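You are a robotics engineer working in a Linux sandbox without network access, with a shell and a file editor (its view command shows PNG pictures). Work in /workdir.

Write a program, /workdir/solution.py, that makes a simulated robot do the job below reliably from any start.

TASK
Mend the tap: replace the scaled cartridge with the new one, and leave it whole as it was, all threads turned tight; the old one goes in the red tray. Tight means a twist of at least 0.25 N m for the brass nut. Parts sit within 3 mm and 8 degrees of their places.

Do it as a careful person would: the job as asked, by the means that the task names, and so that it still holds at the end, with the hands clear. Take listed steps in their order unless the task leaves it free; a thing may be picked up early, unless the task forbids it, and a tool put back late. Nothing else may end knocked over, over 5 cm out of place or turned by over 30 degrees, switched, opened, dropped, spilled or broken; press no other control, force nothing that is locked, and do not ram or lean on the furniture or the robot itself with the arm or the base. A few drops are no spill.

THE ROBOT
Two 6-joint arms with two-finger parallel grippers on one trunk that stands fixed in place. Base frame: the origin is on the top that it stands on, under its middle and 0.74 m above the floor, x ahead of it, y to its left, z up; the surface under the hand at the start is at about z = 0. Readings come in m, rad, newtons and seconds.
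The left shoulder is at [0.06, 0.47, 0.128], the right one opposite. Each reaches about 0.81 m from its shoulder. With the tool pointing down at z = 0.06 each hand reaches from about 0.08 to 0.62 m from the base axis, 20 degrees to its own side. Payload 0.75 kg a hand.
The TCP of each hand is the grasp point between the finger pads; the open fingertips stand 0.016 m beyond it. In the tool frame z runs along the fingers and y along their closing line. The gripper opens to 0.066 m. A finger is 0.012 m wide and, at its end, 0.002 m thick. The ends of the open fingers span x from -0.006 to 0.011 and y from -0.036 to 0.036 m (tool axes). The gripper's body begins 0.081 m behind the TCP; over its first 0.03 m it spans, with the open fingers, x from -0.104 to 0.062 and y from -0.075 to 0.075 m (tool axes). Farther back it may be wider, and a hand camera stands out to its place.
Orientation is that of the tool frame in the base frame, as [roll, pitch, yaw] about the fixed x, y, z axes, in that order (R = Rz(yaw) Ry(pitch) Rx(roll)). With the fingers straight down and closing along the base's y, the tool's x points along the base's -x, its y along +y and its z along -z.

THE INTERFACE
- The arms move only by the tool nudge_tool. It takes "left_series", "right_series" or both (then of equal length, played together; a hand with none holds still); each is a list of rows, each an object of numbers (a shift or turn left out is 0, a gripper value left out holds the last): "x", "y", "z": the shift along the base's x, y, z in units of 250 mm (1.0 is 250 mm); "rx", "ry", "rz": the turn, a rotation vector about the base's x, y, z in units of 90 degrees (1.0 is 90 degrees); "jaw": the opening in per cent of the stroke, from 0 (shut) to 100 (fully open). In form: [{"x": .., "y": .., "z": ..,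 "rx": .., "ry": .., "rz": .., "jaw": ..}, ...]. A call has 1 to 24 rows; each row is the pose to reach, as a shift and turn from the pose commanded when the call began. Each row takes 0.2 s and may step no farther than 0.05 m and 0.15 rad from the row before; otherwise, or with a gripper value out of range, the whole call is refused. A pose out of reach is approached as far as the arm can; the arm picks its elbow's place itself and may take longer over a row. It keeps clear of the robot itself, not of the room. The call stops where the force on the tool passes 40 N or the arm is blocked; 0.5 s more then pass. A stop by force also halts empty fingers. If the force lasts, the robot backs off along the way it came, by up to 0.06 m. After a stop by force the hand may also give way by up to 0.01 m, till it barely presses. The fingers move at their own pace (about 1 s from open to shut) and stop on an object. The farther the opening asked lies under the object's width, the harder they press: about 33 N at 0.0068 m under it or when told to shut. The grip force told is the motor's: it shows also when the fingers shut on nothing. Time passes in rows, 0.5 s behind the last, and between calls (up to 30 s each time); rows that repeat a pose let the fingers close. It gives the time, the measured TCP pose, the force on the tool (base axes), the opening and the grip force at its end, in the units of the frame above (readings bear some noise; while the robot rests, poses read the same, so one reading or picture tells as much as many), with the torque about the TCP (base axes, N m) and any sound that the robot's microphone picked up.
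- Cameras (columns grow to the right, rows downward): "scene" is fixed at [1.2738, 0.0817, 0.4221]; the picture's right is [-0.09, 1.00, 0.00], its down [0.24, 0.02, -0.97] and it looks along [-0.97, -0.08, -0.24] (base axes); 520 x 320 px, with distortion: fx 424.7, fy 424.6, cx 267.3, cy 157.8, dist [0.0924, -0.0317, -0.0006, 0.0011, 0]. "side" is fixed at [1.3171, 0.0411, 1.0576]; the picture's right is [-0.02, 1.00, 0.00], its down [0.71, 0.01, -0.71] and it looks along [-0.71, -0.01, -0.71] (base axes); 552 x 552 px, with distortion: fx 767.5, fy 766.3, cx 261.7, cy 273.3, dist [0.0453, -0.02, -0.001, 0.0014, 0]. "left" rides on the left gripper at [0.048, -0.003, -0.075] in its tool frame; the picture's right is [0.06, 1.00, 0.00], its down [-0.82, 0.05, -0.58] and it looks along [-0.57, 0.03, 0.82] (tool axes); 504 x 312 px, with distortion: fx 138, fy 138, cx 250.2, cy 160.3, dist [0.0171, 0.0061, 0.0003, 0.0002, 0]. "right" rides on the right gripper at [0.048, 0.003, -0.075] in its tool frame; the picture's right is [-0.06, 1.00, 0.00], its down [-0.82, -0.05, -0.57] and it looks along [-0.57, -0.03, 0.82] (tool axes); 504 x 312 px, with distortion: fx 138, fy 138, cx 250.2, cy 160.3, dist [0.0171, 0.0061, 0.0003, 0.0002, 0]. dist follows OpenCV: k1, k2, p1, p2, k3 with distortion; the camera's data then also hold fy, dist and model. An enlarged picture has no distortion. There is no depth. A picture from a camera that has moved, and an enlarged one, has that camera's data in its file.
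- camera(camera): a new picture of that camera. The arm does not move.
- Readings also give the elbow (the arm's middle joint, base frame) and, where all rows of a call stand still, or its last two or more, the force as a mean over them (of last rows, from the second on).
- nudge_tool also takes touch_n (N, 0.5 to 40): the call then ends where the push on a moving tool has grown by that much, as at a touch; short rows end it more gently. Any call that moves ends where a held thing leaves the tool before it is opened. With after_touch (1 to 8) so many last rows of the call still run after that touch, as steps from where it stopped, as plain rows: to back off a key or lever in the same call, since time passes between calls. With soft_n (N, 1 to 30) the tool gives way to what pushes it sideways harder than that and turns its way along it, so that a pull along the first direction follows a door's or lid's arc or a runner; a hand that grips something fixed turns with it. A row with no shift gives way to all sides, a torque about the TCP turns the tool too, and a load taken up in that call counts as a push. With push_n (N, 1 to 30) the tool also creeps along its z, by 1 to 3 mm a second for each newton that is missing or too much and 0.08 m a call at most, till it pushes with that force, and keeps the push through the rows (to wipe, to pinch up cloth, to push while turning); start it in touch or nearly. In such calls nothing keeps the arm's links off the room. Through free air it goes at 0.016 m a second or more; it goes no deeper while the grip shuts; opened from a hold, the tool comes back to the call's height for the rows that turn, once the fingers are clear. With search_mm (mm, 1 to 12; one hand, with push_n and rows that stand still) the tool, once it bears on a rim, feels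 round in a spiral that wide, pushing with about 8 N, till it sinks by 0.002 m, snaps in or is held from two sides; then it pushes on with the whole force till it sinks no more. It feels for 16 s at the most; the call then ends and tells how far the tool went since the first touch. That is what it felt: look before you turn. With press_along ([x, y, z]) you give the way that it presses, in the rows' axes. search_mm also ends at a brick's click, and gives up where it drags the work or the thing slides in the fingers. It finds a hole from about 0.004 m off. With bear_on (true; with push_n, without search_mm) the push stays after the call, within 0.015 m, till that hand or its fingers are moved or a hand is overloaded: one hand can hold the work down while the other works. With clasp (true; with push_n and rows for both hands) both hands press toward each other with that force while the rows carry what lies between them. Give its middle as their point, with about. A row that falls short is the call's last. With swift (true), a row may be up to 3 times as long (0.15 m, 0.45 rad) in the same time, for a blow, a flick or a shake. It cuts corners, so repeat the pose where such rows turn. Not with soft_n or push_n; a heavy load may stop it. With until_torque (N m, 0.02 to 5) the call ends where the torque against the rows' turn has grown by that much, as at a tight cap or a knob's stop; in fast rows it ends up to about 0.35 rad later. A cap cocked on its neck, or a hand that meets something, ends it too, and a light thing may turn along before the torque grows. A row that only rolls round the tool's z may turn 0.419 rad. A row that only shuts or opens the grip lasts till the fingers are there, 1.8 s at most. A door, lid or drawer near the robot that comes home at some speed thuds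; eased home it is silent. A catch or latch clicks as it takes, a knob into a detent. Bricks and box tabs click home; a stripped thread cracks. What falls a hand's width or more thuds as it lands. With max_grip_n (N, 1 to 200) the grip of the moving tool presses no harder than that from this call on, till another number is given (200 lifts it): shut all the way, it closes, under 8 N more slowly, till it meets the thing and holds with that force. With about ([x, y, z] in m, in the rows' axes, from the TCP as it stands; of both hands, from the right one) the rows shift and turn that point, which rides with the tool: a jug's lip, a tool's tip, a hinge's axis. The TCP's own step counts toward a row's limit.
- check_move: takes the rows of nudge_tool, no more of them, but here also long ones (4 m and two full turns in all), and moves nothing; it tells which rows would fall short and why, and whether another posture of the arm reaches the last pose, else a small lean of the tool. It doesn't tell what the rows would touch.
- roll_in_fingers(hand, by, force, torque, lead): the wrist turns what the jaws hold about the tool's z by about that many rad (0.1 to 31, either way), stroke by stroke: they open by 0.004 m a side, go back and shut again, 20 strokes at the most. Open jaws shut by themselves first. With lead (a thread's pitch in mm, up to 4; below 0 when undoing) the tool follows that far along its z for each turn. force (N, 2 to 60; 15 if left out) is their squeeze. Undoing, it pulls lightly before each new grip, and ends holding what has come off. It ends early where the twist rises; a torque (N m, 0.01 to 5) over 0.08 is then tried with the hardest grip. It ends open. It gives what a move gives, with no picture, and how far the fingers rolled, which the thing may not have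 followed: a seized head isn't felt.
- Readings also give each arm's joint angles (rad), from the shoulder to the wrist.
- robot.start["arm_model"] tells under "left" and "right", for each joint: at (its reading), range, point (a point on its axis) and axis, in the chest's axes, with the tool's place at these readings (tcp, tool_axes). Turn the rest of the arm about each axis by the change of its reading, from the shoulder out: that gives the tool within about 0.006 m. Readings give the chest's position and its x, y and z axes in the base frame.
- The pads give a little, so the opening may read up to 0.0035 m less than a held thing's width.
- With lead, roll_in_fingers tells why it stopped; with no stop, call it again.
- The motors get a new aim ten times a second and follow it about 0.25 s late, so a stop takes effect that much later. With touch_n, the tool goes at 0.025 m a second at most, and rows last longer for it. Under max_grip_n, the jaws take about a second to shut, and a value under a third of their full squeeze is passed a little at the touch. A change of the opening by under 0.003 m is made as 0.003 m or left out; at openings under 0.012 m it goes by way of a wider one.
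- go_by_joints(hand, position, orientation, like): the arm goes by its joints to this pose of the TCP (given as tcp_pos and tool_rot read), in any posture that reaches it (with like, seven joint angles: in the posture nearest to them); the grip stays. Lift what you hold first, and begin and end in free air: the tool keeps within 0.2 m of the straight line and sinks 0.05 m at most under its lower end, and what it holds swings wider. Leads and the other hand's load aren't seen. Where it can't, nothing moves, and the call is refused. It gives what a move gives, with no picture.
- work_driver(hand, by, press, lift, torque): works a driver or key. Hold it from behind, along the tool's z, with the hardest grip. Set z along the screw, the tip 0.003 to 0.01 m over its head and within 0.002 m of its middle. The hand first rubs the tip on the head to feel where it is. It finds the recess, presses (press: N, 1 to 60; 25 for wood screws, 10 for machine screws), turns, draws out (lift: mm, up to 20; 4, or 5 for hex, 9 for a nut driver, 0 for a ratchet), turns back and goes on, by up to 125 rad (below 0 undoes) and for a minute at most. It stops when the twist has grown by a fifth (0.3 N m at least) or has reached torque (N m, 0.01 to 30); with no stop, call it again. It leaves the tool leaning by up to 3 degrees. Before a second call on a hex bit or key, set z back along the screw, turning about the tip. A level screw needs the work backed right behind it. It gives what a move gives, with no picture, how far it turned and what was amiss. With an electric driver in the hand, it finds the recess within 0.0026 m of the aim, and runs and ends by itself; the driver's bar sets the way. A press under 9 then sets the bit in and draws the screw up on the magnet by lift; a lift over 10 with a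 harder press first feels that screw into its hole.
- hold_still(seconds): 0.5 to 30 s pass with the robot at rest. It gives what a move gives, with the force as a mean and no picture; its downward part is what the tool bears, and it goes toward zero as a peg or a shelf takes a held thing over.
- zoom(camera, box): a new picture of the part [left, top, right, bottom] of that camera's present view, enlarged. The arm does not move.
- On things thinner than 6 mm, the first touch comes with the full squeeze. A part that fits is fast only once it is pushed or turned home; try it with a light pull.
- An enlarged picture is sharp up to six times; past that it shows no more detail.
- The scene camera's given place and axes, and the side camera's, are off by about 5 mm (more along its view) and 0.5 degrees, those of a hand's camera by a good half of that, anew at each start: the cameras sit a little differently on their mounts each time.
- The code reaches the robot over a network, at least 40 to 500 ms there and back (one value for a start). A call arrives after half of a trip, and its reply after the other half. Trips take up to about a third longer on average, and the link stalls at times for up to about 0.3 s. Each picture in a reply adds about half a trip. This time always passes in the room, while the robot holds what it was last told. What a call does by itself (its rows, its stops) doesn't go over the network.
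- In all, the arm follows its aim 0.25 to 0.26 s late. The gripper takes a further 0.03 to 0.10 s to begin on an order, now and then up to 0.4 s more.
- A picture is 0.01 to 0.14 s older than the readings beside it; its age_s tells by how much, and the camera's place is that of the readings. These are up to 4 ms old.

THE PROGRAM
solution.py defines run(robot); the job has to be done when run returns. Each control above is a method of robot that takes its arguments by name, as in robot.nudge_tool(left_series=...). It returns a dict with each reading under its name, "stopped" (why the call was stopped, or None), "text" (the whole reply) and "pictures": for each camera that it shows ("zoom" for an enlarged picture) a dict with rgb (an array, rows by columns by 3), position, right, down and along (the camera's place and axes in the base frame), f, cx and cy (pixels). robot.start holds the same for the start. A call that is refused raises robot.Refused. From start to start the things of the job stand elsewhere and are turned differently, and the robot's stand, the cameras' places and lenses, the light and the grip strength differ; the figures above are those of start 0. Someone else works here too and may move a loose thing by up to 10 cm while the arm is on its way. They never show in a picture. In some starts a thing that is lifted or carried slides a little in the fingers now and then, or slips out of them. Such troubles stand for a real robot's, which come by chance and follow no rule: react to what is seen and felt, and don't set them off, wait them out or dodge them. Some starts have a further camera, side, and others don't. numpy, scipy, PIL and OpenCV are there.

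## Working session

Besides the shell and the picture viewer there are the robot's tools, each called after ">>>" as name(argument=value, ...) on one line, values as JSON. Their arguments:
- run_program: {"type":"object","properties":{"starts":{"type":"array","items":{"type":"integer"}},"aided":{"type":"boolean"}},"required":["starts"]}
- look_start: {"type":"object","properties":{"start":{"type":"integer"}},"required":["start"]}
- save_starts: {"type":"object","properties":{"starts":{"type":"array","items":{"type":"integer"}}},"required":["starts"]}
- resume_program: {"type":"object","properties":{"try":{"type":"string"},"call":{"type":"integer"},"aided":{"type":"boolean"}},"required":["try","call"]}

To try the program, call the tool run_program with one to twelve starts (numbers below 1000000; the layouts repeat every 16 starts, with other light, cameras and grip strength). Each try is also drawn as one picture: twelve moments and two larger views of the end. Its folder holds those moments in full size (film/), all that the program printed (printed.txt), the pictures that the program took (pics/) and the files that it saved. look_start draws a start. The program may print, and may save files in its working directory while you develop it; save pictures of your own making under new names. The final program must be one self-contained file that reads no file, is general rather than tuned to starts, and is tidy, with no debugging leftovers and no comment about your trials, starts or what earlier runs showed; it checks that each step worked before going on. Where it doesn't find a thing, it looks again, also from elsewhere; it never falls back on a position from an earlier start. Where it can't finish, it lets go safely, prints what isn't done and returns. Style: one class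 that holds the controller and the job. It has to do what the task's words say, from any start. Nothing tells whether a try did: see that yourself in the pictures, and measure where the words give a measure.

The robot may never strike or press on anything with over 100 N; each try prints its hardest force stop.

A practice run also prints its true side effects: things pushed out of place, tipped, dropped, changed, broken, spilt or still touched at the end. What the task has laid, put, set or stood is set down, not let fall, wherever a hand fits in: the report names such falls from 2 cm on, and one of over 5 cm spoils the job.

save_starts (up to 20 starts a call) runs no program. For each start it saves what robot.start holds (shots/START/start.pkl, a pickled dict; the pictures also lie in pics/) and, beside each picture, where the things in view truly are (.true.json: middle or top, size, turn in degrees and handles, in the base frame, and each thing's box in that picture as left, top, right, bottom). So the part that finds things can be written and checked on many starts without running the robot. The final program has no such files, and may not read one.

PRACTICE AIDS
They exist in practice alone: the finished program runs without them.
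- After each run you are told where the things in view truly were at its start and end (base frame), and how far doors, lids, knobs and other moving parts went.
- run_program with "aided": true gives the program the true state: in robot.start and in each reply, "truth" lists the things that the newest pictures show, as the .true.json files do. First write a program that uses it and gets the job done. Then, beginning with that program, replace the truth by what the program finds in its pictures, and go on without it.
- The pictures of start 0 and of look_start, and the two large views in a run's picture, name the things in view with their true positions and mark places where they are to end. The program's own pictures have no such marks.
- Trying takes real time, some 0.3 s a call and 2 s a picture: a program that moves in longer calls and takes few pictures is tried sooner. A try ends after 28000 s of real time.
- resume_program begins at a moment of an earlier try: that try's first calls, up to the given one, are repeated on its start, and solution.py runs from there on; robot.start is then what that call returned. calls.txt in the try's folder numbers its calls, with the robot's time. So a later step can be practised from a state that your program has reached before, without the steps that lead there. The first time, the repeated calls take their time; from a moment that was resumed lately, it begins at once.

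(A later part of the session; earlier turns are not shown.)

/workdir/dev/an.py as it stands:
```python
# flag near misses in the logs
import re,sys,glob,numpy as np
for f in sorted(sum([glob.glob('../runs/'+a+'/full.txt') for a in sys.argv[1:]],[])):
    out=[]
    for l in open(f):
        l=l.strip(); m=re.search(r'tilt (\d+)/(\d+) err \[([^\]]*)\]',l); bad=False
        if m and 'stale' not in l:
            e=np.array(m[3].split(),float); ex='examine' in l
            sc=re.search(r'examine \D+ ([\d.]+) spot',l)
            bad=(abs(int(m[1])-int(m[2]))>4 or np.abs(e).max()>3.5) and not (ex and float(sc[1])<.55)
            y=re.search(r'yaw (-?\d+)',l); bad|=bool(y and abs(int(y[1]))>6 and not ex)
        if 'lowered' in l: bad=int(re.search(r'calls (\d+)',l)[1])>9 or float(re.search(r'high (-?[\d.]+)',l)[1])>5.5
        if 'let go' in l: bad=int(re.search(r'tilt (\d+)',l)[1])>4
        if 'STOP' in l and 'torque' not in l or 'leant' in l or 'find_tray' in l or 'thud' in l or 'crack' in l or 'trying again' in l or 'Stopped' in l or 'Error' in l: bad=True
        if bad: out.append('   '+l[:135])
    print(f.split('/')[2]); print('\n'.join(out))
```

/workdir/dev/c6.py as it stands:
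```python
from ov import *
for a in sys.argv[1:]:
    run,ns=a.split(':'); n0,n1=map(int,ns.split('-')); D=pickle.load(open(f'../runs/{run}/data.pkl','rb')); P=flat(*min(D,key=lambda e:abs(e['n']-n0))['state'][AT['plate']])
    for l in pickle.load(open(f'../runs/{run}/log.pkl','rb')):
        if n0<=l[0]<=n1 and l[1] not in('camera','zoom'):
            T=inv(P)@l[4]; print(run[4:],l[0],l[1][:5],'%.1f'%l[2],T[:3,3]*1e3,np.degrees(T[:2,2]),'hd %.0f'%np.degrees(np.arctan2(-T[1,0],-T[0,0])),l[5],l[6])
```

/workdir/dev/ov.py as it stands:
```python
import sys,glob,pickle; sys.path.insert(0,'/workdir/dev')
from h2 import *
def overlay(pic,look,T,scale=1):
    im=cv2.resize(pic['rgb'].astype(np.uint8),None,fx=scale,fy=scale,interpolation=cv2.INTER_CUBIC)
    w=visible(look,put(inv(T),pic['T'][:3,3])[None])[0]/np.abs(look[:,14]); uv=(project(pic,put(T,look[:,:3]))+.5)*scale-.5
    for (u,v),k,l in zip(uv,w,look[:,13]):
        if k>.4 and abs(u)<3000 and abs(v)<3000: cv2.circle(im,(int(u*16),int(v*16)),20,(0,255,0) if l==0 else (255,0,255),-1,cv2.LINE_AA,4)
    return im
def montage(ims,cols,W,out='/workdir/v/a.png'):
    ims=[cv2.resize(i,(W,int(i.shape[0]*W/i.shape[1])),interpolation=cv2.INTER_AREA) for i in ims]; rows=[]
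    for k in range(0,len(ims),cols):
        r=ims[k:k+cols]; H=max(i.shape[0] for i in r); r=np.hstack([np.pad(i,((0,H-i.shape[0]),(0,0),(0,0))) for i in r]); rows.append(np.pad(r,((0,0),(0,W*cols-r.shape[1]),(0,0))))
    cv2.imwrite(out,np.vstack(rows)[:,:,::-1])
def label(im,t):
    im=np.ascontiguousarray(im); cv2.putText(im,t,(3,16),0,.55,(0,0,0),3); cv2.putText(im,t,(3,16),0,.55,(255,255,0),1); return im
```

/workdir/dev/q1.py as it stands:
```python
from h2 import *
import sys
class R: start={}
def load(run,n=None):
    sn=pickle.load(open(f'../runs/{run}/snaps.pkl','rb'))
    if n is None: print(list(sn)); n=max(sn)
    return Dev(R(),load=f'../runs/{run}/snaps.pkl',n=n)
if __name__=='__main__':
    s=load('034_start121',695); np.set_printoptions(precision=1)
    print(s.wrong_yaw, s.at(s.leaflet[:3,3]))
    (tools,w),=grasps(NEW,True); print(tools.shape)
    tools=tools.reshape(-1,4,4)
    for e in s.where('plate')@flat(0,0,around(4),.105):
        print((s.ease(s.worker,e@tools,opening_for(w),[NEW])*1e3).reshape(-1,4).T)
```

>>> run_program(starts=[139,134,142,143,144,145,146,147,148,149,150,152], aided=true)

```text
start 139: the program ran to its end; ended at 711 s after 468 calls; force stops 0; side effects: none; picture: runs/037_start139/film.png
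truly, at the start (base frame, m): new cartridge middle [0.448, 0.07, 0.039], turned 86.0 degrees; cover dome middle [0.453, -0.092, 0.104], turned 135.0 degrees; tap lever middle [0.427, -0.066, 0.14], turned 135.0 degrees; red tray top [0.559, -0.233, 0.012], turned 135.0 degrees; tap leaflet middle [0.189, -0.217, 0.133], turned 136.0 degrees; tap body middle [0.433, -0.072, 0.054], turned 135.0 degrees; blue work mat middle [0.445, -0.078, 0.004], turned 135.0 degrees; red tray middle [0.559, -0.233, 0.018], turned 135.0 degrees
truly, at the end (base frame, m): new cartridge middle [0.452, -0.092, 0.105], turned 135.0 degrees; cover dome middle [0.453, -0.092, 0.104], turned 135.0 degrees; tap lever middle [0.427, -0.067, 0.14], turned 136.0 degrees; scaled cartridge middle [0.553, -0.24, 0.043], turned 105.0 degrees; red tray top [0.559, -0.233, 0.012], turned 135.0 degrees; tap leaflet middle [0.189, -0.217, 0.133], turned 136.0 degrees; yellow t-shirt middle [0.348, -0.652, 0.036], its own corners (two of the hem, then the upper outer ends) [[0.398, -0.581, 0.006], [0.357, -0.649, 0.005], [0.244, -0.616, 0.005], [0.441, -0.664, 0.005]], the middle of its top edge [0.265, -0.696, 0.006], 20% lying open; washing tub middle [0.342, -0.645, 0.043], turned 135.0 degrees; tap body middle [0.433, -0.072, 0.054], turned 135.0 degrees; red tray middle [0.559, -0.233, 0.018], turned 135.0 degrees
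the new cartridge sits too high
The tap is mended.
[468 711s] end; cpu 50 s

start 134: the program ran to its end; ended at 1008 s after 592 calls; force stops 0; side effects: none; picture: runs/037_start134/film.png
truly, at the start (base frame, m): new cartridge middle [0.426, 0.054, 0.039], turned 103.0 degrees; cover dome middle [0.262, -0.099, 0.104], turned 45.0 degrees; tap lever middle [0.287, -0.073, 0.14], turned 45.0 degrees; red tray top [0.12, -0.205, 0.012], turned 45.0 degrees; folded t-shirt middle [0.361, 0.675, 0.036], turned 46.0 degrees; tap body middle [0.281, -0.079, 0.054], turned 45.0 degrees; folded t-shirt middle [0.365, 0.667, 0.015], turned 44.0 degrees; red tray middle [0.12, -0.205, 0.018], turned 45.0 degrees; pile board middle [0.366, 0.666, 0.003], turned 45.0 degrees; blue work mat middle [0.276, -0.092, 0.004], turned 45.0 degrees; tap leaflet middle [0.21, 0.204, 0.133], turned 36.0 degrees
truly, at the end (base frame, m): new cartridge middle [0.262, -0.099, 0.105], turned -135.0 degrees; cover dome middle [0.262, -0.098, 0.104], turned 45.0 degrees; tap lever middle [0.287, -0.073, 0.14], turned 46.0 degrees; scaled cartridge middle [0.124, -0.21, 0.043], turned 75.0 degrees; red tray top [0.12, -0.205, 0.012], turned 45.0 degrees; tap leaflet middle [0.21, 0.204, 0.133], turned 36.0 degrees; red tray middle [0.12, -0.205, 0.018], turned 45.0 degrees; tap body middle [0.281, -0.079, 0.054], turned 45.0 degrees; blue work mat middle [0.276, -0.092, 0.004], turned 45.0 degrees; folded t-shirt middle [0.361, 0.675, 0.036], turned 46.0 degrees
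the nut slipped out of the fingers
the new cartridge sits too high
the new cartridge slipped out of the fingers
the new cartridge sits too high
the nut isn't where it was
The tap is mended.
[592 1008s] end; cpu 86 s

start 142: the program ran to its end; ended at 681 s after 423 calls; force stops 0; side effects: none; picture: runs/037_start142/film.png
truly, at the start (base frame, m): new cartridge middle [0.314, 0.018, 0.039], turned -59.0 degrees; cover dome middle [0.453, -0.092, 0.104], turned 135.0 degrees; tap lever middle [0.427, -0.066, 0.14], turned 135.0 degrees; red tray top [0.559, -0.233, 0.012], turned 135.0 degrees; tap leaflet middle [0.189, -0.236, 0.133], turned 127.0 degrees; tap body middle [0.433, -0.072, 0.054], turned 135.0 degrees; blue work mat middle [0.445, -0.078, 0.004], turned 135.0 degrees; red tray middle [0.559, -0.233, 0.018], turned 135.0 degrees
truly, at the end (base frame, m): new cartridge middle [0.452, -0.093, 0.105], turned -45.0 degrees; cover dome middle [0.453, -0.092, 0.104], turned 107.0 degrees; tap lever middle [0.427, -0.066, 0.14], turned 134.0 degrees; scaled cartridge middle [0.552, -0.243, 0.043], turned 105.0 degrees; red tray top [0.559, -0.233, 0.012], turned 135.0 degrees; tap leaflet middle [0.189, -0.236, 0.133], turned 127.0 degrees; charcoal towel middle [0.089, -0.709, 0.408], its own corners [[0.239, -0.838, 0.268], [-0.034, -0.573, 0.265], [-0.056, -0.581, 0.271], [0.202, -0.849, 0.265]], 9% lying open; yellow t-shirt middle [0.348, -0.652, 0.036], its own corners (two of the hem, then the upper outer ends) [[0.398, -0.581, 0.006], [0.357, -0.649, 0.005], [0.244, -0.616, 0.005], [0.441, -0.664, 0.005]], the middle of its top edge [0.265, -0.696, 0.006], 20% lying open; tap body middle [0.433, -0.073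, 0.054], turned 135.0 degrees; washing tub middle [0.342, -0.645, 0.043], turned 135.0 degrees; red tray middle [0.559, -0.233, 0.018], turned 135.0 degrees
The tap is mended.
[423 681s] end; cpu 46 s

start 143: the program ran to its end; ended at 923 s after 585 calls; force stops 0; side effects: none; picture: runs/037_start143/film.png
truly, at the start (base frame, m): new cartridge middle [0.448, 0.154, 0.017], turned -68.0 degrees; cover dome middle [0.453, -0.092, 0.104], turned 135.0 degrees; tap lever middle [0.427, -0.066, 0.14], turned 135.0 degrees; red tray top [0.559, -0.233, 0.012], turned 135.0 degrees; tap leaflet middle [0.212, -0.2, 0.133], turned 131.0 degrees; tap body middle [0.433, -0.072, 0.054], turned 135.0 degrees; blue work mat middle [0.445, -0.078, 0.004], turned 135.0 degrees; red tray middle [0.559, -0.233, 0.018], turned 135.0 degrees
truly, at the end (base frame, m): new cartridge middle [0.453, -0.092, 0.105], turned 135.0 degrees; cover dome middle [0.453, -0.091, 0.104], turned 135.0 degrees; tap lever middle [0.427, -0.067, 0.14], turned 136.0 degrees; scaled cartridge middle [0.553, -0.24, 0.043], turned 105.0 degrees; red tray top [0.559, -0.233, 0.012], turned 135.0 degrees; tap leaflet middle [0.212, -0.2, 0.133], turned 131.0 degrees; charcoal towel middle [0.089, -0.709, 0.408], its own corners [[0.239, -0.838, 0.268], [-0.034, -0.573, 0.265], [-0.056, -0.581, 0.271], [0.202, -0.849, 0.265]], 9% lying open; yellow t-shirt middle [0.348, -0.652, 0.036], its own corners (two of the hem, then the upper outer ends) [[0.398, -0.581, 0.006], [0.357, -0.649, 0.005], [0.244, -0.616, 0.005], [0.441, -0.664, 0.005]], the middle of its top edge [0.265, -0.696, 0.006], 20% lying open; washing tub middle [0.342, -0.645, 0.043], turned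 135.0 degrees; tap body middle [0.433, -0.072, 0.054], turned 135.0 degrees; red tray middle [0.559, -0.233, 0.018], turned 135.0 degrees
the lever doesn't go onto its seat
the lever doesn't go onto its seat
The tap is mended.
[585 923s] end; cpu 58 s

start 144: the program ran to its end; ended at 660 s after 419 calls; force stops 0; side effects: none; picture: runs/037_start144/film.png
truly, at the start (base frame, m): new cartridge middle [0.331, 0.107, 0.039], turned 154.0 degrees; cover dome middle [0.453, -0.092, 0.104], turned 135.0 degrees; tap lever middle [0.427, -0.066, 0.14], turned 135.0 degrees; red tray top [0.559, -0.233, 0.012], turned 135.0 degrees; tap leaflet middle [0.196, -0.208, 0.133], turned 148.0 degrees; tap body middle [0.433, -0.072, 0.054], turned 135.0 degrees; blue work mat middle [0.445, -0.078, 0.004], turned 135.0 degrees; red tray middle [0.559, -0.233, 0.018], turned 135.0 degrees
truly, at the end (base frame, m): new cartridge middle [0.454, -0.092, 0.105], turned 135.0 degrees; cover dome middle [0.453, -0.091, 0.104], turned 105.0 degrees; tap lever middle [0.427, -0.066, 0.14], turned 135.0 degrees; scaled cartridge middle [0.554, -0.239, 0.043], turned 105.0 degrees; red tray top [0.559, -0.233, 0.012], turned 135.0 degrees; tap leaflet middle [0.196, -0.208, 0.133], turned 148.0 degrees; charcoal towel middle [0.089, -0.709, 0.408], its own corners [[0.239, -0.838, 0.268], [-0.034, -0.573, 0.265], [-0.056, -0.581, 0.271], [0.202, -0.849, 0.265]], 9% lying open; yellow t-shirt middle [0.348, -0.652, 0.036], its own corners (two of the hem, then the upper outer ends) [[0.398, -0.581, 0.006], [0.357, -0.649, 0.005], [0.244, -0.616, 0.005], [0.441, -0.664, 0.005]], the middle of its top edge [0.265, -0.696, 0.006], 20% lying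 open; washing tub middle [0.342, -0.645, 0.043], turned 135.0 degrees; tap body middle [0.433, -0.072, 0.054], turned 135.0 degrees; red tray middle [0.559, -0.233, 0.018], turned 135.0 degrees
The tap is mended.
[419 660s] end; cpu 45 s

start 145: the program ran to its end; ended at 644 s after 429 calls; force stops 0; side effects: none; picture: runs/037_start145/film.png
truly, at the start (base frame, m): new cartridge middle [0.308, 0.102, 0.039], turned -44.0 degrees; cover dome middle [0.453, -0.092, 0.104], turned 135.0 degrees; tap lever middle [0.427, -0.066, 0.14], turned 135.0 degrees; red tray top [0.559, -0.233, 0.012], turned 135.0 degrees; tap leaflet middle [0.172, -0.22, 0.133], turned 129.0 degrees; tap body middle [0.433, -0.072, 0.054], turned 135.0 degrees; blue work mat middle [0.445, -0.078, 0.004], turned 135.0 degrees; red tray middle [0.559, -0.233, 0.018], turned 135.0 degrees
truly, at the end (base frame, m): new cartridge middle [0.453, -0.092, 0.105], turned -45.0 degrees; cover dome middle [0.452, -0.093, 0.104], turned 143.0 degrees; tap lever middle [0.427, -0.067, 0.14], turned 135.0 degrees; scaled cartridge middle [0.556, -0.241, 0.043], turned 106.0 degrees; red tray top [0.559, -0.233, 0.012], turned 135.0 degrees; tap leaflet middle [0.172, -0.22, 0.133], turned 129.0 degrees; yellow t-shirt middle [0.348, -0.652, 0.036], its own corners (two of the hem, then the upper outer ends) [[0.398, -0.581, 0.006], [0.357, -0.649, 0.005], [0.244, -0.616, 0.005], [0.441, -0.664, 0.005]], the middle of its top edge [0.265, -0.696, 0.006], 20% lying open; tap body middle [0.433, -0.073, 0.054], turned 135.0 degrees; washing tub middle [0.342, -0.645, 0.043], turned 135.0 degrees; red tray middle [0.559, -0.233, 0.018], turned 135.0 degrees
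the fingers didn't get the old cartridge
the dome isn't where it was
The tap is mended.
[429 644s] end; cpu 51 s

start 146: the program ran to its end; ended at 836 s after 429 calls; force stops 0; side effects: none; picture: runs/037_start146/film.png
truly, at the start (base frame, m): new cartridge middle [0.331, 0.147, 0.039], turned -169.0 degrees; cover dome middle [0.453, -0.092, 0.104], turned 135.0 degrees; tap lever middle [0.427, -0.066, 0.14], turned 135.0 degrees; red tray top [0.559, -0.233, 0.012], turned 135.0 degrees; tap leaflet middle [0.205, -0.199, 0.133], turned 136.0 degrees; tap body middle [0.433, -0.072, 0.054], turned 135.0 degrees; blue work mat middle [0.445, -0.078, 0.004], turned 135.0 degrees; red tray middle [0.559, -0.233, 0.018], turned 135.0 degrees
truly, at the end (base frame, m): new cartridge middle [0.452, -0.092, 0.105], turned 135.0 degrees; cover dome middle [0.453, -0.092, 0.104], turned 106.0 degrees; tap lever middle [0.427, -0.066, 0.14], turned 135.0 degrees; scaled cartridge middle [0.554, -0.241, 0.043], turned 105.0 degrees; red tray top [0.559, -0.233, 0.012], turned 135.0 degrees; tap leaflet middle [0.205, -0.199, 0.133], turned 136.0 degrees; charcoal towel middle [0.089, -0.709, 0.408], its own corners [[0.239, -0.838, 0.268], [-0.034, -0.573, 0.265], [-0.056, -0.581, 0.271], [0.202, -0.849, 0.265]], 9% lying open; yellow t-shirt middle [0.348, -0.652, 0.036], its own corners (two of the hem, then the upper outer ends) [[0.398, -0.581, 0.006], [0.357, -0.649, 0.005], [0.244, -0.616, 0.005], [0.441, -0.664, 0.005]], the middle of its top edge [0.265, -0.696, 0.006], 20% lying open; washing tub middle [0.342, -0.645, 0.043], turned 135.0 degrees; tap body middle [0.433, -0.072, 0.054], turned 135.0 degrees; red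 tray middle [0.559, -0.233, 0.018], turned 135.0 degrees
The tap is mended.
[429 836s] end; cpu 46 s

start 147: the program ran to its end; ended at 948 s after 481 calls; force stops 0; side effects: none; picture: runs/037_start147/film.png
truly, at the start (base frame, m): new cartridge middle [0.342, 0.089, 0.039], turned -152.0 degrees; cover dome middle [0.453, -0.092, 0.104], turned 135.0 degrees; tap lever middle [0.427, -0.066, 0.14], turned 135.0 degrees; red tray top [0.559, -0.233, 0.012], turned 135.0 degrees; tap leaflet middle [0.2, -0.191, 0.133], turned 139.0 degrees; tap body middle [0.433, -0.072, 0.054], turned 135.0 degrees; blue work mat middle [0.445, -0.078, 0.004], turned 135.0 degrees; red tray middle [0.559, -0.233, 0.018], turned 135.0 degrees
truly, at the end (base frame, m): new cartridge middle [0.453, -0.092, 0.105], turned 134.0 degrees; cover dome middle [0.452, -0.092, 0.104], turned 105.0 degrees; brass nut middle [0.453, -0.092, 0.102], turned -37.0 degrees; tap lever middle [0.427, -0.066, 0.14], turned 135.0 degrees; scaled cartridge middle [0.553, -0.239, 0.043], turned 105.0 degrees; red tray top [0.559, -0.233, 0.012], turned 135.0 degrees; tap leaflet middle [0.2, -0.191, 0.133], turned 139.0 degrees; charcoal towel middle [0.089, -0.709, 0.408], its own corners [[0.239, -0.838, 0.268], [-0.034, -0.573, 0.265], [-0.056, -0.581, 0.271], [0.202, -0.849, 0.265]], 9% lying open; yellow t-shirt middle [0.348, -0.652, 0.036], its own corners (two of the hem, then the upper outer ends) [[0.398, -0.581, 0.006], [0.357, -0.649, 0.005], [0.244, -0.616, 0.005], [0.441, -0.664, 0.005]], the middle of its top edge [0.265, -0.696, 0.006], 20% lying open; tap body middle [0.433, -0.072, 0.054], turned 135.0 degrees; washing tub middle [0.342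, -0.645, 0.043], turned 135.0 degrees; red tray middle [0.559, -0.233, 0.018], turned 135.0 degrees
the new cartridge is to be taken another way
the new cartridge slipped out of the fingers
The tap is mended.
[481 948s] end; cpu 59 s

start 148: the program ran to its end; ended at 862 s after 466 calls; force stops 0; side effects: none; picture: runs/037_start148/film.png
truly, at the start (base frame, m): new cartridge middle [0.303, -0.01, 0.039], turned 111.0 degrees; cover dome middle [0.453, -0.092, 0.104], turned 135.0 degrees; tap lever middle [0.427, -0.066, 0.14], turned 135.0 degrees; red tray top [0.559, -0.233, 0.012], turned 135.0 degrees; tap leaflet middle [0.179, -0.222, 0.133], turned 132.0 degrees; tap body middle [0.433, -0.072, 0.054], turned 135.0 degrees; blue work mat middle [0.445, -0.078, 0.004], turned 135.0 degrees; red tray middle [0.559, -0.233, 0.018], turned 135.0 degrees
truly, at the end (base frame, m): new cartridge middle [0.454, -0.092, 0.105], turned 135.0 degrees; cover dome middle [0.454, -0.092, 0.104], turned 135.0 degrees; tap lever middle [0.429, -0.065, 0.14], turned 132.0 degrees; scaled cartridge middle [0.553, -0.242, 0.043], turned 105.0 degrees; red tray top [0.559, -0.233, 0.012], turned 135.0 degrees; tap leaflet middle [0.179, -0.222, 0.133], turned 132.0 degrees; charcoal towel middle [0.089, -0.709, 0.408], its own corners [[0.239, -0.838, 0.268], [-0.034, -0.573, 0.265], [-0.056, -0.581, 0.271], [0.202, -0.849, 0.265]], 9% lying open; yellow t-shirt middle [0.348, -0.652, 0.036], its own corners (two of the hem, then the upper outer ends) [[0.398, -0.581, 0.006], [0.357, -0.649, 0.005], [0.244, -0.616, 0.005], [0.441, -0.664, 0.005]], the middle of its top edge [0.265, -0.696, 0.006], 20% lying open; tap body middle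 [0.433, -0.072, 0.054], turned 135.0 degrees; washing tub middle [0.342, -0.645, 0.043], turned 135.0 degrees; red tray middle [0.559, -0.233, 0.018], turned 135.0 degrees
the new cartridge sits too high
the new cartridge is to be taken another way
The tap is mended.
[466 862s] end; cpu 48 s

start 149: the program ran to its end; ended at 225 s after 119 calls; force stops 0; side effects: none; picture: runs/037_start149/film.png
truly, at the start (base frame, m): new cartridge middle [0.356, 0.052, 0.039], turned 97.0 degrees; cover dome middle [0.262, -0.099, 0.104], turned 45.0 degrees; tap lever middle [0.287, -0.073, 0.14], turned 45.0 degrees; red tray top [0.12, -0.205, 0.012], turned 45.0 degrees; tap body middle [0.281, -0.079, 0.054], turned 45.0 degrees; blue work mat middle [0.276, -0.092, 0.004], turned 45.0 degrees; folded t-shirt middle [0.361, 0.675, 0.036], turned 46.0 degrees; red tray middle [0.12, -0.205, 0.018], turned 45.0 degrees; folded t-shirt middle [0.365, 0.667, 0.015], turned 44.0 degrees; pile board middle [0.366, 0.666, 0.003], turned 45.0 degrees; tap leaflet middle [0.226, 0.195, 0.133], turned 49.0 degrees
truly, at the end (base frame, m): new cartridge middle [0.356, 0.052, 0.039], turned 97.0 degrees; cover dome middle [0.022, -0.137, 0.016], turned -13.0 degrees; brass nut middle [0.262, -0.099, 0.102], turned 45.0 degrees; tap lever middle [0.19, -0.334, 0.026], turned -73.0 degrees; scaled cartridge middle [0.262, -0.099, 0.105], turned 45.0 degrees; red tray top [0.12, -0.205, 0.012], turned 45.0 degrees; tap leaflet middle [0.226, 0.195, 0.133], turned 49.0 degrees; red tray middle [0.12, -0.205, 0.018], turned 45.0 degrees; tap body middle [0.281, -0.079, 0.054], turned 45.0 degrees; blue work mat middle [0.276, -0.092, 0.004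], turned 45.0 degrees; folded t-shirt middle [0.361, 0.675, 0.036], turned 46.0 degrees
no clear way
no clear way
no clear way
no clear way
no clear way
no clear way
no clear way
no clear way
no clear way
no clear way
no clear way
no clear way
no clear way
no clear way
no clear way
Stopped: it went amiss too often. Not done: take the nut off, put the old cartridge in the tray, fit the new cartridge, put the nut on, tighten the nu
[119 225s] end; cpu 39 s

start 150: the program ran to its end; ended at 784 s after 421 calls; force stops 0; side effects: none; picture: runs/037_start150/film.png
truly, at the start (base frame, m): new cartridge middle [0.426, 0.055, 0.039], turned 103.0 degrees; cover dome middle [0.262, -0.099, 0.104], turned 45.0 degrees; tap lever middle [0.287, -0.073, 0.14], turned 45.0 degrees; red tray top [0.12, -0.205, 0.012], turned 45.0 degrees; folded t-shirt middle [0.361, 0.675, 0.036], turned 46.0 degrees; folded t-shirt middle [0.365, 0.667, 0.015], turned 44.0 degrees; pile board middle [0.366, 0.666, 0.003], turned 45.0 degrees; tap body middle [0.281, -0.079, 0.054], turned 45.0 degrees; red tray middle [0.12, -0.205, 0.018], turned 45.0 degrees; blue work mat middle [0.276, -0.092, 0.004], turned 45.0 degrees; tap leaflet middle [0.21, 0.204, 0.133], turned 36.0 degrees; drawer front middle [0.298, -0.205, -0.107], turned -45.0 degrees
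truly, at the end (base frame, m): new cartridge middle [0.261, -0.101, 0.105], turned -135.0 degrees; cover dome middle [0.261, -0.101, 0.104], turned 45.0 degrees; tap lever middle [0.285, -0.075, 0.14], turned 46.0 degrees; scaled cartridge middle [0.123, -0.211, 0.043], turned 76.0 degrees; red tray top [0.12, -0.205, 0.012], turned 45.0 degrees; tap leaflet middle [0.21, 0.204, 0.133], turned 36.0 degrees; red tray middle [0.12, -0.205, 0.018], turned 45.0 degrees; tap body middle [0.28, -0.082, 0.054], turned 45.0 degrees; blue work mat middle [0.276, -0.092, 0.004], turned 45.0 degrees; folded t-shirt middle [0.361, 0.675, 0.036], turned 46.0 degrees
the new cartridge sits too high
The tap is mended.
[421 784s] end; cpu 46 s

start 152: the program ran to its end; ended at 722 s after 470 calls; force stops 0; side effects: none; picture: runs/037_start152/film.png
truly, at the start (base frame, m): new cartridge middle [0.344, 0.16, 0.039], turned 40.0 degrees; cover dome middle [0.453, -0.092, 0.104], turned 135.0 degrees; tap lever middle [0.427, -0.066, 0.14], turned 135.0 degrees; red tray top [0.559, -0.233, 0.012], turned 135.0 degrees; tap leaflet middle [0.214, -0.208, 0.133], turned 131.0 degrees; tap body middle [0.433, -0.072, 0.054], turned 135.0 degrees; blue work mat middle [0.445, -0.078, 0.004], turned 135.0 degrees; red tray middle [0.559, -0.233, 0.018], turned 135.0 degrees
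truly, at the end (base frame, m): new cartridge middle [0.452, -0.092, 0.105], turned -45.0 degrees; cover dome middle [0.452, -0.093, 0.104], turned 105.0 degrees; tap lever middle [0.427, -0.067, 0.14], turned 135.0 degrees; scaled cartridge middle [0.551, -0.242, 0.043], turned 105.0 degrees; red tray top [0.559, -0.233, 0.012], turned 135.0 degrees; tap leaflet middle [0.214, -0.208, 0.133], turned 131.0 degrees; charcoal towel middle [0.089, -0.709, 0.408], its own corners [[0.239, -0.838, 0.268], [-0.034, -0.573, 0.265], [-0.056, -0.581, 0.271], [0.202, -0.849, 0.265]], 9% lying open; yellow t-shirt middle [0.348, -0.652, 0.036], its own corners (two of the hem, then the upper outer ends) [[0.398, -0.581, 0.006], [0.357, -0.649, 0.005], [0.244, -0.616, 0.005], [0.441, -0.664, 0.005]], the middle of its top edge [0.265, -0.696, 0.006], 20% lying open; tap body middle [0.433, -0.072, 0.054], turned 135.0 degrees; washing tub middle [0.342, -0.645, 0.043], turned 135.0 degrees; red tray middle [0.559, -0.233, 0.018], turned 135.0 degrees
The tap is mended.
[470 722s] end; cpu 48 s
```

```bash
cd /workdir/dev; export OMP_NUM_THREADS=1 OPENBLAS_NUM_THREADS=1; cut -c1-180 ../runs/037_start149/full.txt | head -50; python3 an.py '037*' | grep -v "no clear way"; cat q4.py
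```

```text
[0 0s] ===== survey
[0 0s] leaflet err [0.7 0. ] -0.3
[5 13s] reg  [-6.8 -8.1 -1. ] [(124, 119), (91, 87), (37, 38)]
[10 27s] ===== stow new cartridge
[12 27s] search new cartridge [66 -5  0]
[26 64s] suspects: truth [174  40  39] tilt 0 rank 0 off 17 
[35 80s] examine new cartridge 0.78 spot [191  43  28] tilt 0/0 err [ 0.4  1.4 -0.1] yaw 3
[35 80s] ===== take_off lever
[37 80s] leaflet err [-0.3  1.9] -0.3
[41 100s] seen lever 0.71 rise 0.1 tilt 1/0 err [-0.1  0.3 -0.1] yaw -0
[46 108s] closed on lever r [ -1.1  -0.6 143. ] tilt [5.9 6. ] hd 45 F [-0.2, 0.6, -0.8] Mz -0.05 w 0.0447
[47 110s] TEXT nudge_tool ['heard: pop']
[48 110s] hold lever [0.86, 0.86] d [0.3 0.7] 0.0 tilt 0/0 err [-0.7 -0.1 -0.6] yaw -0
[53 122s] hold lever [0.81, 0.84] d [-0.4  1.1] 0.0 tilt 0/2 err [-0.5  0.2 -1. ] yaw -2
[54 126s] let go lever tilt 0 r [-199.7  -82.7   29.9] tilt [ 2.3 -8.2] hd -73 F [-0.5, 0.6, 5.9] Mz 0.01 w 0.0447
[60 132s] locate lever [0.62, 0.45] [-207  -96   24] tilt 0/0 err [-1.7 -0.2 -0.6] yaw -2
[60 132s] ===== take_off dome
[66 143s] seen dome 0.71 rise 1.2 tilt 1/0 err [-1.   1.   1.2]
[71 151s] closed on dome r [  0.5   0.4 111.2] tilt [-0.  -0.1] hd 15 F [0.2, 0.3, 0.1] Mz 0.03 w 0.0544
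[73 154s] hold dome [0.79, 0.79] d [ 0.  -1.3] 0.1 tilt 0/0 err [-1.  -0.2  1.3]
[78 172s] reg  [-4.7  0.  -1.6] [(35, 31), (75, 88), (26, 28)]
[79 172s] hold dome [0.65, 0.67] d [0.6 0.6] 1.1 tilt 1/2 err [-3.2 -1.6 -0.1]
[80 175s] let go dome tilt 0 r [-199.1  141.9   22.4] tilt [ 0.7 -0.7] hd -45 F [-1.3, -0.3, 8.5] Mz -0.05 w 0.0544
[86 181s] locate dome [0.7] [-200  144   16] tilt 0/0 err [-3.7 -1.8 -0.2]
[86 181s] ===== take_off nut
no clear way; trying again
no clear way; trying again
no clear way; trying again
no clear way; trying again
no clear way; trying again
no clear way; trying again
no clear way; trying again
no clear way; trying again
no clear way; trying again
no clear way; trying again
no clear way; trying again
no clear way; trying again
no clear way; trying again
no clear way; trying again
no clear way; trying again
Stopped: it went amiss too often. Not done: take the nut off, put the old cartridge in the tray, fit the new cartridge, put the nut on, tighten the nut, put the dome on, put the le
037_start134
   [138 261s] STOP nudge_tool stopped in row 7 (right hand): the held thing left the tool; the commanded pose is now the
   the nut slipped out of the fingers; trying again
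   the new cartridge sits too high; trying again
   [260 456s] STOP nudge_tool stopped in row 7 (right hand): the held thing left the tool; the commanded pose is now the
   the new cartridge slipped out of the fingers; trying again
   [307 538s] lowered new cartridge high 5.9 calls 8 r [  0.3   0.  142.2] tilt [1.2 0.2] hd 0 F [-0.8, -2.4, -1.3] Mz -0.02 w 0.0078
   the new cartridge sits too high; trying again
   [349 606s] lowered new cartridge high -0.9 calls 15 r [ -0.1  -0.5 136. ] tilt [0.4 1.5] hd 90 F [-0.5, -1.2, 2.0] Mz 0.0 w 0.0078
   the nut isn't where it was; trying again
   [536 928s] lowered dome high 1.6 calls 10 r [ -0.2   0.8 111.2] tilt [ 0.1 -0.2] hd 15 F [-1.2, -3.3, -0.7] Mz 0.02 w 0.0546
037_start139
   the new cartridge sits too high; trying again
   [413 632s] lowered dome high 1.3 calls 10 r [  1.    2.7 111.7] tilt [ -4.5 -16.3] hd -105 F [-2.4, -2.7, -0.8] Mz 0.02 w 0.0548
037_start142
   [344 562s] lowered dome high 14.8 calls 10 r [  1.   -0.2 127.9] tilt [-2.3 -8.5] hd -105 F [0.0, 0.9, 0.5] Mz -0.01 w 0.0543
   [368 602s] lowered dome high 1.1 calls 14 r [  1.5   2.7 113.6] tilt [ -4.7 -17.4] hd -105 F [-0.3, 0.7, 0.1] Mz 0.03 w 0.0543
037_start143
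   [381 616s] lowered dome high 2.4 calls 10 r [  0.5   1.6 114.3] tilt [-0.1 -8.4] hd -90 F [-2.0, -3.1, -2.3] Mz -0.05 w 0.0553
   the lever doesn't go onto its seat; trying again
   the lever doesn't go onto its seat; trying again
037_start144
   [216 364s] locate nut [0.87] [285 138  10] tilt 0/0 err [-1.8 -4.1  0.1]
   [219 366s] locate nut [0.89] [285 139  10] tilt 0/0 err [-2.  -4.2  0.1]
   [224 372s] hold nut [0.92, 0.92] d [-0.  -0.5] -0.1 tilt 0/0 err [-1.5 -4.3  0.7]
   [349 566s] lowered dome high 1.0 calls 10 r [  0.9   2.3 113.2] tilt [-2.2 -8.3] hd -105 F [-1.8, -1.9, -2.0] Mz 0.04 w 0.0543
037_start145
   the fingers didn't get the old cartridge; trying again
   [168 266s] hold old cartridge [0.61, 0.63] d [ 1.1 -3.7] 1.0 tilt 1/1 err [-1.3  0.4  3.6] yaw -0
   [254 386s] lowered nut high 0.9 calls 13 r [  0.3   2.1 117.7] tilt [ 0.3 -8.4] hd -90 F [1.2, 2.9, 1.0] Mz -0.04 w 0.049
   the dome isn't where it was; trying again
   [373 569s] lowered dome high 0.7 calls 10 r [  0.7   5.2 118.2] tilt [ -4.4 -16.2] hd -105 F [0.7, -0.2, 1.1] Mz -0.02 w 0.0552
037_start146
   [50 122s] hold new cartridge [0.61, 0.6] d [-1.   3.4] -0.9 tilt 1/0 err [ 0.4  1.6 -3.9] yaw -1
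   [275 549s] lowered nut high 2.4 calls 13 r [  0.6   2.6 117.9] tilt [-0.1 -8.2] hd -90 F [-1.6, -1.9, -2.7] Mz -0.01 w 0.0491
   [367 722s] lowered dome high 1.9 calls 10 r [  0.8   0.7 113.8] tilt [-2.2 -8.4] hd -105 F [0.8, 0.3, 0.0] Mz -0.01 w 0.0546
037_start147
   the new cartridge is to be taken another way; trying again
   [237 485s] STOP nudge_tool stopped in row 5 (right hand): the held thing left the tool; the commanded pose is now the
   the new cartridge slipped out of the fingers; trying again
   [420 841s] lowered dome high 0.9 calls 12 r [ -0.    1.6 112.6] tilt [-2.1 -8.5] hd -105 F [-0.2, 0.2, -0.8] Mz 0.03 w 0.0545
037_start148
   the new cartridge sits too high; trying again
   the new cartridge is to be taken another way; trying again
   [305 568s] lowered nut high 0.9 calls 11 r [  0.8   0.3 117.4] tilt [ 0.1 -8.3] hd -90 F [0.2, 0.2, -0.1] Mz -0.01 w 0.049
   [406 757s] lowered dome high 1.1 calls 10 r [  0.8   2.2 114.1] tilt [-2.1 -8.2] hd -105 F [-1.5, -0.7, -2.0] Mz 0.0 w 0.0545
037_start149
   [86 181s] locate dome [0.7] [-200  144   16] tilt 0/0 err [-3.7 -1.8 -0.2]
   Stopped: it went amiss too often. Not done: take the nut off, put the old cartridge in the tray, fit the new cartridge, put the nut on,
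037_start150
   [137 288s] hold nut [0.82, 0.82] d [-0.   0.6] -0.4 tilt 0/1 err [-2.1 -3.7  1. ]
   the new cartridge sits too high; trying again
   [369 699s] lowered dome high 1.1 calls 10 r [ -0.   -0.2 111.6] tilt [0.8 0.3] hd 15 F [-0.7, 0.9, -0.1] Mz 0.02 w 0.0545
037_start152
   [378 595s] lowered dome high 43.7 calls 7 r [ -1.1   0.6 156.2] tilt [-2.3 -8.8] hd -105 F [3.4, 3.8, 0.5] Mz -0.03 w 0.0545
   [388 608s] lowered dome high 49.9 calls 4 r [  0.   -0.8 162.2] tilt [-2.1 -8.8] hd -105 F [-1.5, -2.2, -1.9] Mz -0.01 w 0.0545
   [407 631s] lowered dome high 1.3 calls 10 r [ -0.1   2.1 113.6] tilt [-2.3 -8.4] hd -105 F [2.3, 2.2, 0.2] Mz 0.01 w 0.0545
from q1 import *
def kin(s):
    Q={h:s.joints(h) for h in s.arms}
    s.joints=lambda h:Q[h]; s.tie=lambda:None; s.tied=True
    def follow(path,jaw=None,touching=False): Q[s.hand]=path[-1]
    s.follow=follow; return Q
def why(s,goal):
    start,offsets=s.tool(),s.state[AT[s.hand]]
    for level in np.arange(min(start[2,3],goal[2,3]),.4,.04):
        try:
            first=s.joints_for(s.raised(start,level),s.joints(s.hand)); last=s.joints_for(s.raised(goal,level),first)
        except Retry: print('  level %.2f IK'%level); continue
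        across=np.linspace(first,last,20); tools=np.array([s.forward(s.hand,q+offsets)[0] for q in across])
        print('  level %.2f passage %.0f arm %.0f'%(level,s.passage(tools)*1e3,s.arm_room(s.hand,tools).min()*1e3),first.round(2),last.round(2))
if __name__=='__main__':
    s=load('034_start118',236); Q=kin(s); np.set_printoptions(precision=2)
    tr=s.travel
    def travel(goal,jaw=None):
        try: tr(goal,jaw); print('ok',Q[s.hand],s.at(goal[:3,3]))
        except Retry as e: print('FAIL',e,s.at(goal[:3,3]),'ease %.0f'%(s.ease(s.hand,goal[None])[0]*1e3)); why(s,goal)
    s.travel=travel
    for sp in([-120,-19,28],[-135,-18,28],[-150,20,28],[-175,25,32],[-200,-20,28]):
        spot=put(s.where('plate'),np.array(sp)/1e3); print(sp)
        for roll in(-.8,.8): s.lookout(spot,spot[2]+.11,roll)
```

```bash
cd /workdir/dev; export OMP_NUM_THREADS=1 OPENBLAS_NUM_THREADS=1; sed -n '/put_on dome/,/put_on lever/p' ../runs/037_start152/full.txt | cut -c1-170; python3 c6.py 037_start152:370-407; sed -n '/put_on lever/,$p' ../runs/037_start143/full.txt | cut -c1-170
```

```text
[345 541s] ===== put_on dome
[351 552s] locate dome [0.86] [123  73  24] tilt 0/0 err [ 0.2 -0.2 -0.1]
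[354 555s] locate dome [0.87] [123  73  24] tilt 0/0 err [-0.1 -0.7  0. ]
[357 559s] closed on dome r [122.6  74.3  33. ] tilt [ 2.2 -8.1] hd -75 F [0.8, 1.2, 0.1] Mz -0.04 w 0.0545
[359 561s] hold dome [0.81, 0.82] d [ 0.4 -0.2] 0.9 tilt 1/0 err [-1.2 -0.6  0.1]
[363 569s] hold dome [0.86, 0.86] d [-0.1 -0.3] -0.5 tilt 0/1 err [-0.7  0.4  1.2]
[368 573s] hold dome [0.84, 0.84] d [-0.1  0.1] -0.0 tilt 0/0 err [-0.8  0.6  1.3]
[378 595s] lowered dome high 43.7 calls 7 r [ -1.1   0.6 156.2] tilt [-2.3 -8.8] hd -105 F [3.4, 3.8, 0.5] Mz -0.03 w 0.0545
[382 598s] hold dome [0.87, 0.87] d [ 0.  -0.2] -0.2 tilt 0/0 err [-0.6 -0.1  1.8]
[384 598s] hold dome [0.87, 0.87] d [-0. -0.] -0.0 tilt 0/0 err [-0.6 -0.1  0.9]
[388 608s] lowered dome high 49.9 calls 4 r [  0.   -0.8 162.2] tilt [-2.1 -8.8] hd -105 F [-1.5, -2.2, -1.9] Mz -0.01 w 0.0545
[392 612s] hold dome [0.87, 0.87] d [-0.  0.] -0.0 tilt 0/0 err [-0.6 -0.1  1.7]
[397 616s] hold dome [0.87, 0.87] d [-0. -0.] -0.0 tilt 0/0 err [-0.7 -0.   1.8]
[407 631s] lowered dome high 1.3 calls 10 r [ -0.1   2.1 113.6] tilt [-2.3 -8.4] hd -105 F [2.3, 2.2, 0.2] Mz 0.01 w 0.0545
[407 631s] let go dome tilt 0 r [ -0.1   2.1 113.6] tilt [-2.3 -8.4] hd -105 F [2.3, 2.2, 0.2] Mz 0.01 w 0.0545
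[413 636s] seen dome 0.70 rise -1.0 tilt 0/0 err [ 0.1 -0.1 -0.5]
[413 636s] ===== put_on lever
start152 370 nudge 576.7 [  0.8   1.6 163.5] [-2.5 -8.2] hd -105 0.0545 [0.4, 0.4, -0.3]
start152 371 nudge 578.1 [ -1.1   1.5 167.2] [-2.2 -8.3] hd -105 0.0545 [-1.7, -1.5, -1.4]
start152 372 nudge 579.7 [ -0.6  -0.9 165.7] [-2.2 -9. ] hd -105 0.0545 [4.6, 4.1, 0.9]
start152 373 nudge 582.8 [ -0.6   4.3 162.3] [-2.2 -8.7] hd -105 0.0545 [4.4, 5.0, 1.2]
start152 374 nudge 585.8 [  0.4   0.6 162.9] [-2.4 -8.5] hd -105 0.0545 [4.5, 5.0, 1.7]
start152 375 nudge 587.4 [ -0.3   1.5 157.8] [-2.3 -8.8] hd -105 0.0545 [4.6, 5.6, 1.6]
start152 376 nudge 590.4 [  0.7   3.9 156.3] [-2.2 -8.6] hd -105 0.0545 [4.0, 4.6, 1.6]
start152 377 nudge 593.4 [ -0.7   0.5 157.1] [-2.3 -8.8] hd -105 0.0545 [3.9, 4.2, 0.7]
start152 378 nudge 595.0 [ -1.1   0.6 156.2] [-2.3 -8.8] hd -105 0.0545 [3.4, 3.8, 0.5]
start152 379 nudge 596.4 [ -1.1   1.7 162.9] [-2.3 -8.3] hd -105 0.0545 [-1.9, -2.1, -2.9]
start152 380 nudge 598.2 [ -0.    1.1 165.1] [-2.4 -8.2] hd -105 0.0545 [-3.9, -2.5, -3.0]
start152 385 nudge 600.8 [  0.3  -0.4 164. ] [-2.3 -8.7] hd -105 0.0545 [2.3, 3.3, 1.7]
start152 386 nudge 603.9 [  0.8   3.7 160.6] [-2.3 -8.4] hd -105 0.0545 [3.4, 5.1, 1.3]
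start152 387 nudge 606.9 [ -0.   -0.6 161.9] [-2.1 -8.7] hd -105 0.0545 [4.4, 4.6, 0.1]
start152 388 nudge 608.4 [  0.1  -0.7 162.2] [-2.1 -8.8] hd -105 0.0545 [-1.5, -2.2, -1.9]
start152 389 nudge 609.8 [  1.4   0.5 162.9] [-2.3 -8.1] hd -105 0.0545 [-3.0, -2.8, -2.5]
start152 390 nudge 611.5 [  0.2   1.2 167. ] [-2.2 -8.2] hd -105 0.0545 [-2.4, -3.0, -2.5]
start152 393 nudge 613.4 [ -0.1   0.6 167.7] [-2.2 -8.3] hd -105 0.0545 [-2.7, -0.9, -0.8]
start152 394 nudge 614.9 [  0.1  -0.1 166.4] [-2.1 -8.5] hd -105 0.0545 [-0.2, -1.0, -0.9]
start152 395 nudge 616.3 [ -0.4   0.5 165.1] [-2.2 -8.3] hd -105 0.0545 [1.8, 1.2, 0.7]
start152 398 nudge 618.4 [  0.8   1.3 159.7] [-2.2 -8.6] hd -105 0.0545 [4.9, 5.3, 1.1]
start152 399 nudge 620.0 [ -0.1   1.4 152.1] [-2.2 -8.4] hd -105 0.0545 [0.5, 0.8, 0.6]
start152 400 nudge 621.4 [ -0.    1.1 146.2] [-2.2 -8.4] hd -105 0.0545 [1.2, 0.8, 1.5]
start152 401 nudge 622.8 [  0.1   1.8 137.9] [-2.2 -8.2] hd -105 0.0545 [0.4, 1.1, 1.1]
start152 402 nudge 624.2 [  0.    1.  133.6] [-2.1 -8.3] hd -105 0.0545 [0.4, 0.0, 1.4]
start152 403 nudge 625.6 [  0.4   1.2 127.8] [-2.1 -8.3] hd -105 0.0545 [1.0, 1.6, 1.8]
start152 404 nudge 627.2 [  0.3   1.  121.2] [-2.  -8.3] hd -105 0.0545 [0.2, 1.3, 0.9]
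start152 405 nudge 628.6 [ -0.1   2.3 114. ] [-2.3 -8.2] hd -105 0.0545 [1.4, 1.0, 0.6]
start152 406 nudge 630.0 [ -0.1   2.2 113.5] [-2.3 -8.4] hd -105 0.0545 [-0.8, -0.6, 10.9]
start152 407 nudge 631.4 [ -0.1   2.2 113.6] [-2.3 -8.4] hd -105 0.0545 [2.3, 2.2, 0.2]
[387 621s] ===== put_on lever
[393 629s] locate lever [0.86, 0.64] [116  85  24] tilt 0/0 err [-1.1 -0.2 -0.6] yaw -1
[396 631s] locate lever [0.83, 0.6] [116  85  24] tilt 0/0 err [-1.3 -0.3 -0.6] yaw -1
[399 637s] closed on lever r [129.7  75.9  30.3] tilt [-2.2  8.4] hd -76 F [1.0, 0.0, -0.3] Mz 0.0 w 0.0448
[401 638s] hold lever [0.87, 0.89] d [1.7 0.1] -0.0 tilt 0/0 err [-1.7 -1.2  0.3] yaw -0
[406 651s] hold lever [0.88, 0.9] d [ 0.4 -0.8] 0.0 tilt 0/1 err [0.1 0.3 1.9] yaw -1
[411 656s] hold lever [0.89, 0.89] d [-0.1  0.1] -0.0 tilt 0/1 err [0.2 0.2 1.3] yaw -1
[421 675s] lowered lever high 3.2 calls 7 r [ -1.6   2.6 146.6] tilt [ 6.3 -7.1] hd 137 F [4.0, 3.1, 4.8] Mz 0.02 w 0.0448
[424 680s] find_again tray [0. 0.]
[425 680s] hold lever [0.89, 0.91] d [-0.1  0.1] -0.0 tilt 0/1 err [0.  0.9 1.9] yaw -1
[426 680s] find_again tray [0. 0.]
[427 680s] hold lever [0.88, 0.9] d [-0.1 -0.2] -0.0 tilt 0/1 err [0.1 0.9 2.1] yaw -1
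[434 695s] lowered lever high 3.9 calls 7 r [ -1.7   1.8 147.2] tilt [ 6.2 -6.4] hd 138 F [3.1, 2.1, -0.1] Mz 0.0 w 0.0446
[438 698s] hold lever [0.88, 0.9] d [ 0.5 -0.9] -0.0 tilt 0/0 err [-0.3  1.   2.8] yaw -1
[440 698s] hold lever [0.88, 0.9] d [0.1 0. ] 0.0 tilt 0/0 err [-0.4  2.   2.8] yaw -1
[447 713s] lowered lever high 3.5 calls 7 r [ -1.8   2.  145.8] tilt [ 6.2 -7.2] hd 138 F [4.8, 3.9, 6.5] Mz 0.04 w 0.0448
the lever doesn't go onto its seat; trying again
[454 729s] find_again plate [0. 0.]
[455 729s] hold lever [0.89, 0.89] d [-0.5  1.2] 0.0 tilt 0/1 err [-0.7 -0.6  0.5] yaw -0
[456 731s] let go lever tilt 0 r [128.9  76.   30. ] tilt [-2.4  8.4] hd -73 F [0.4, 0.4, 11.3] Mz 0.02 w 0.0448
[462 736s] locate lever [0.87, 0.66] [115  86  24] tilt 0/0 err [ 0.3 -0.3 -0.6] yaw 1
[465 739s] locate lever [0.86, 0.66] [115  87  24] tilt 0/0 err [-0.5 -0.3 -0.5] yaw -0
[468 741s] locate lever [0.84, 0.61] [115  86  24] tilt 0/0 err [-0.1 -0.5 -0.6] yaw -1
[473 749s] closed on lever r [128.1  77.3  30.6] tilt [-2.2  8.2] hd -76 F [0.6, 1.0, 0.1] Mz 0.03 w 0.0446
[475 751s] hold lever [0.88, 0.89] d [ 2.1 -0.1] -0.0 tilt 0/0 err [-1.1 -1.1  0.2] yaw -1
[480 764s] hold lever [0.89, 0.9] d [-0.1 -0.3] 0.0 tilt 0/1 err [0.7 0.9 1.2] yaw -1
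[485 770s] hold lever [0.89, 0.91] d [ 0.3 -0.2] -0.0 tilt 0/1 err [0.3 0.9 1.9] yaw -1
[492 784s] lowered lever high 3.6 calls 7 r [ -2.4   3.1 147.4] tilt [ 5.9 -7. ] hd 137 F [4.8, 3.4, 3.9] Mz 0.04 w 0.0446
[496 789s] hold lever [0.88, 0.89] d [-0.1 -0.1] -0.0 tilt 1/1 err [0.6 1.2 1.5] yaw -1
[500 793s] hold lever [0.88, 0.89] d [ 0.2 -0.1] 0.0 tilt 0/1 err [-0.3  0.9  1.8] yaw -1
[507 807s] lowered lever high 3.3 calls 7 r [ -2.2   2.6 146.8] tilt [ 6.2 -7. ] hd 137 F [2.5, 1.7, 2.0] Mz 0.02 w 0.0446
[510 810s] find_again tray [0. 0.]
[511 810s] hold lever [0.87, 0.88] d [ 0.4 -0.7] -0.0 tilt 0/1 err [0.2 1.8 2.3] yaw -1
[516 815s] hold lever [0.88, 0.89] d [-0.6  0.7] 0.0 tilt 0/1 err [0.7 1.  1.3] yaw -1
[523 829s] lowered lever high 3.3 calls 7 r [ -2.5   1.9 146.8] tilt [ 6. -7.] hd 137 F [-1.3, -2.1, -1.2] Mz 0.03 w 0.0446
the lever doesn't go onto its seat; trying again
[530 845s] find_again plate [0. 0.]
[531 845s] hold lever [0.9, 0.91] d [0.  0.6] 0.0 tilt 0/0 err [-0.7 -0.8  0.6] yaw -0
[532 847s] let go lever tilt 0 r [128.5  76.4  30.4] tilt [-2.   8.4] hd -73 F [0.4, -0.5, 12.6] Mz 0.06 w 0.0446
[538 853s] locate lever [0.84, 0.63] [115  87  24] tilt 0/0 err [ 0.4 -0.6 -0.7] yaw 1
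[541 855s] locate lever [0.83, 0.64] [115  86  24] tilt 0/0 err [ 0.2  0.2 -0.6] yaw -0
[544 858s] locate lever [0.85, 0.63] [115  87  24] tilt 0/0 err [-0.2 -0.9 -0.6] yaw -0
[549 866s] closed on lever r [126.6  77.2  29.8] tilt [-2.2  8.2] hd -76 F [0.4, 0.6, -0.6] Mz -0.01 w 0.0446
[551 868s] hold lever [0.89, 0.9] d [1.7 0.2] -0.0 tilt 0/0 err [ 0.2 -0.4 -0.2] yaw 0
[555 881s] find_again tray [0. 0.]
[556 881s] hold lever [0.87, 0.89] d [ 0.3 -0.8] -0.0 tilt 0/0 err [-0.3  0.9  1.3] yaw -0
[558 883s] find_again tray [0. 0.]
[559 883s] hold lever [0.89, 0.89] d [-0.2  0.1] -0.0 tilt 0/0 err [0.7 0.6 1.1] yaw -1
[564 891s] lowered lever high 1.8 calls 5 r [ -2.2   2.1 144.9] tilt [ 6.2 -6.7] hd 137 F [4.7, 3.8, 6.2] Mz -0.03 w 0.0446
[564 891s] let go lever tilt 1 r [ -2.2   2.1 144.9] tilt [ 6.2 -6.7] hd 137 F [4.7, 3.8, 6.2] Mz -0.03 w 0.0446
[570 897s] seen lever 0.64 rise 1.1 tilt 0/0 err [-0.2  0.5 -1. ] yaw -1
[570 897s] ===== push_lever_home
[572 897s] leaflet err [-1.9  2.9] 0.0
[579 912s] TEXT nudge_tool ['heard: snap']
[580 914s] bore 24 r [ -0.4  -1.3 163.5] tilt [-1.6 -8.3] hd -92 F [-3.1, -3.0, -1.6] Mz 0.0 w 0.0
[581 916s] ===== stand_aside
The tap is mended.
```

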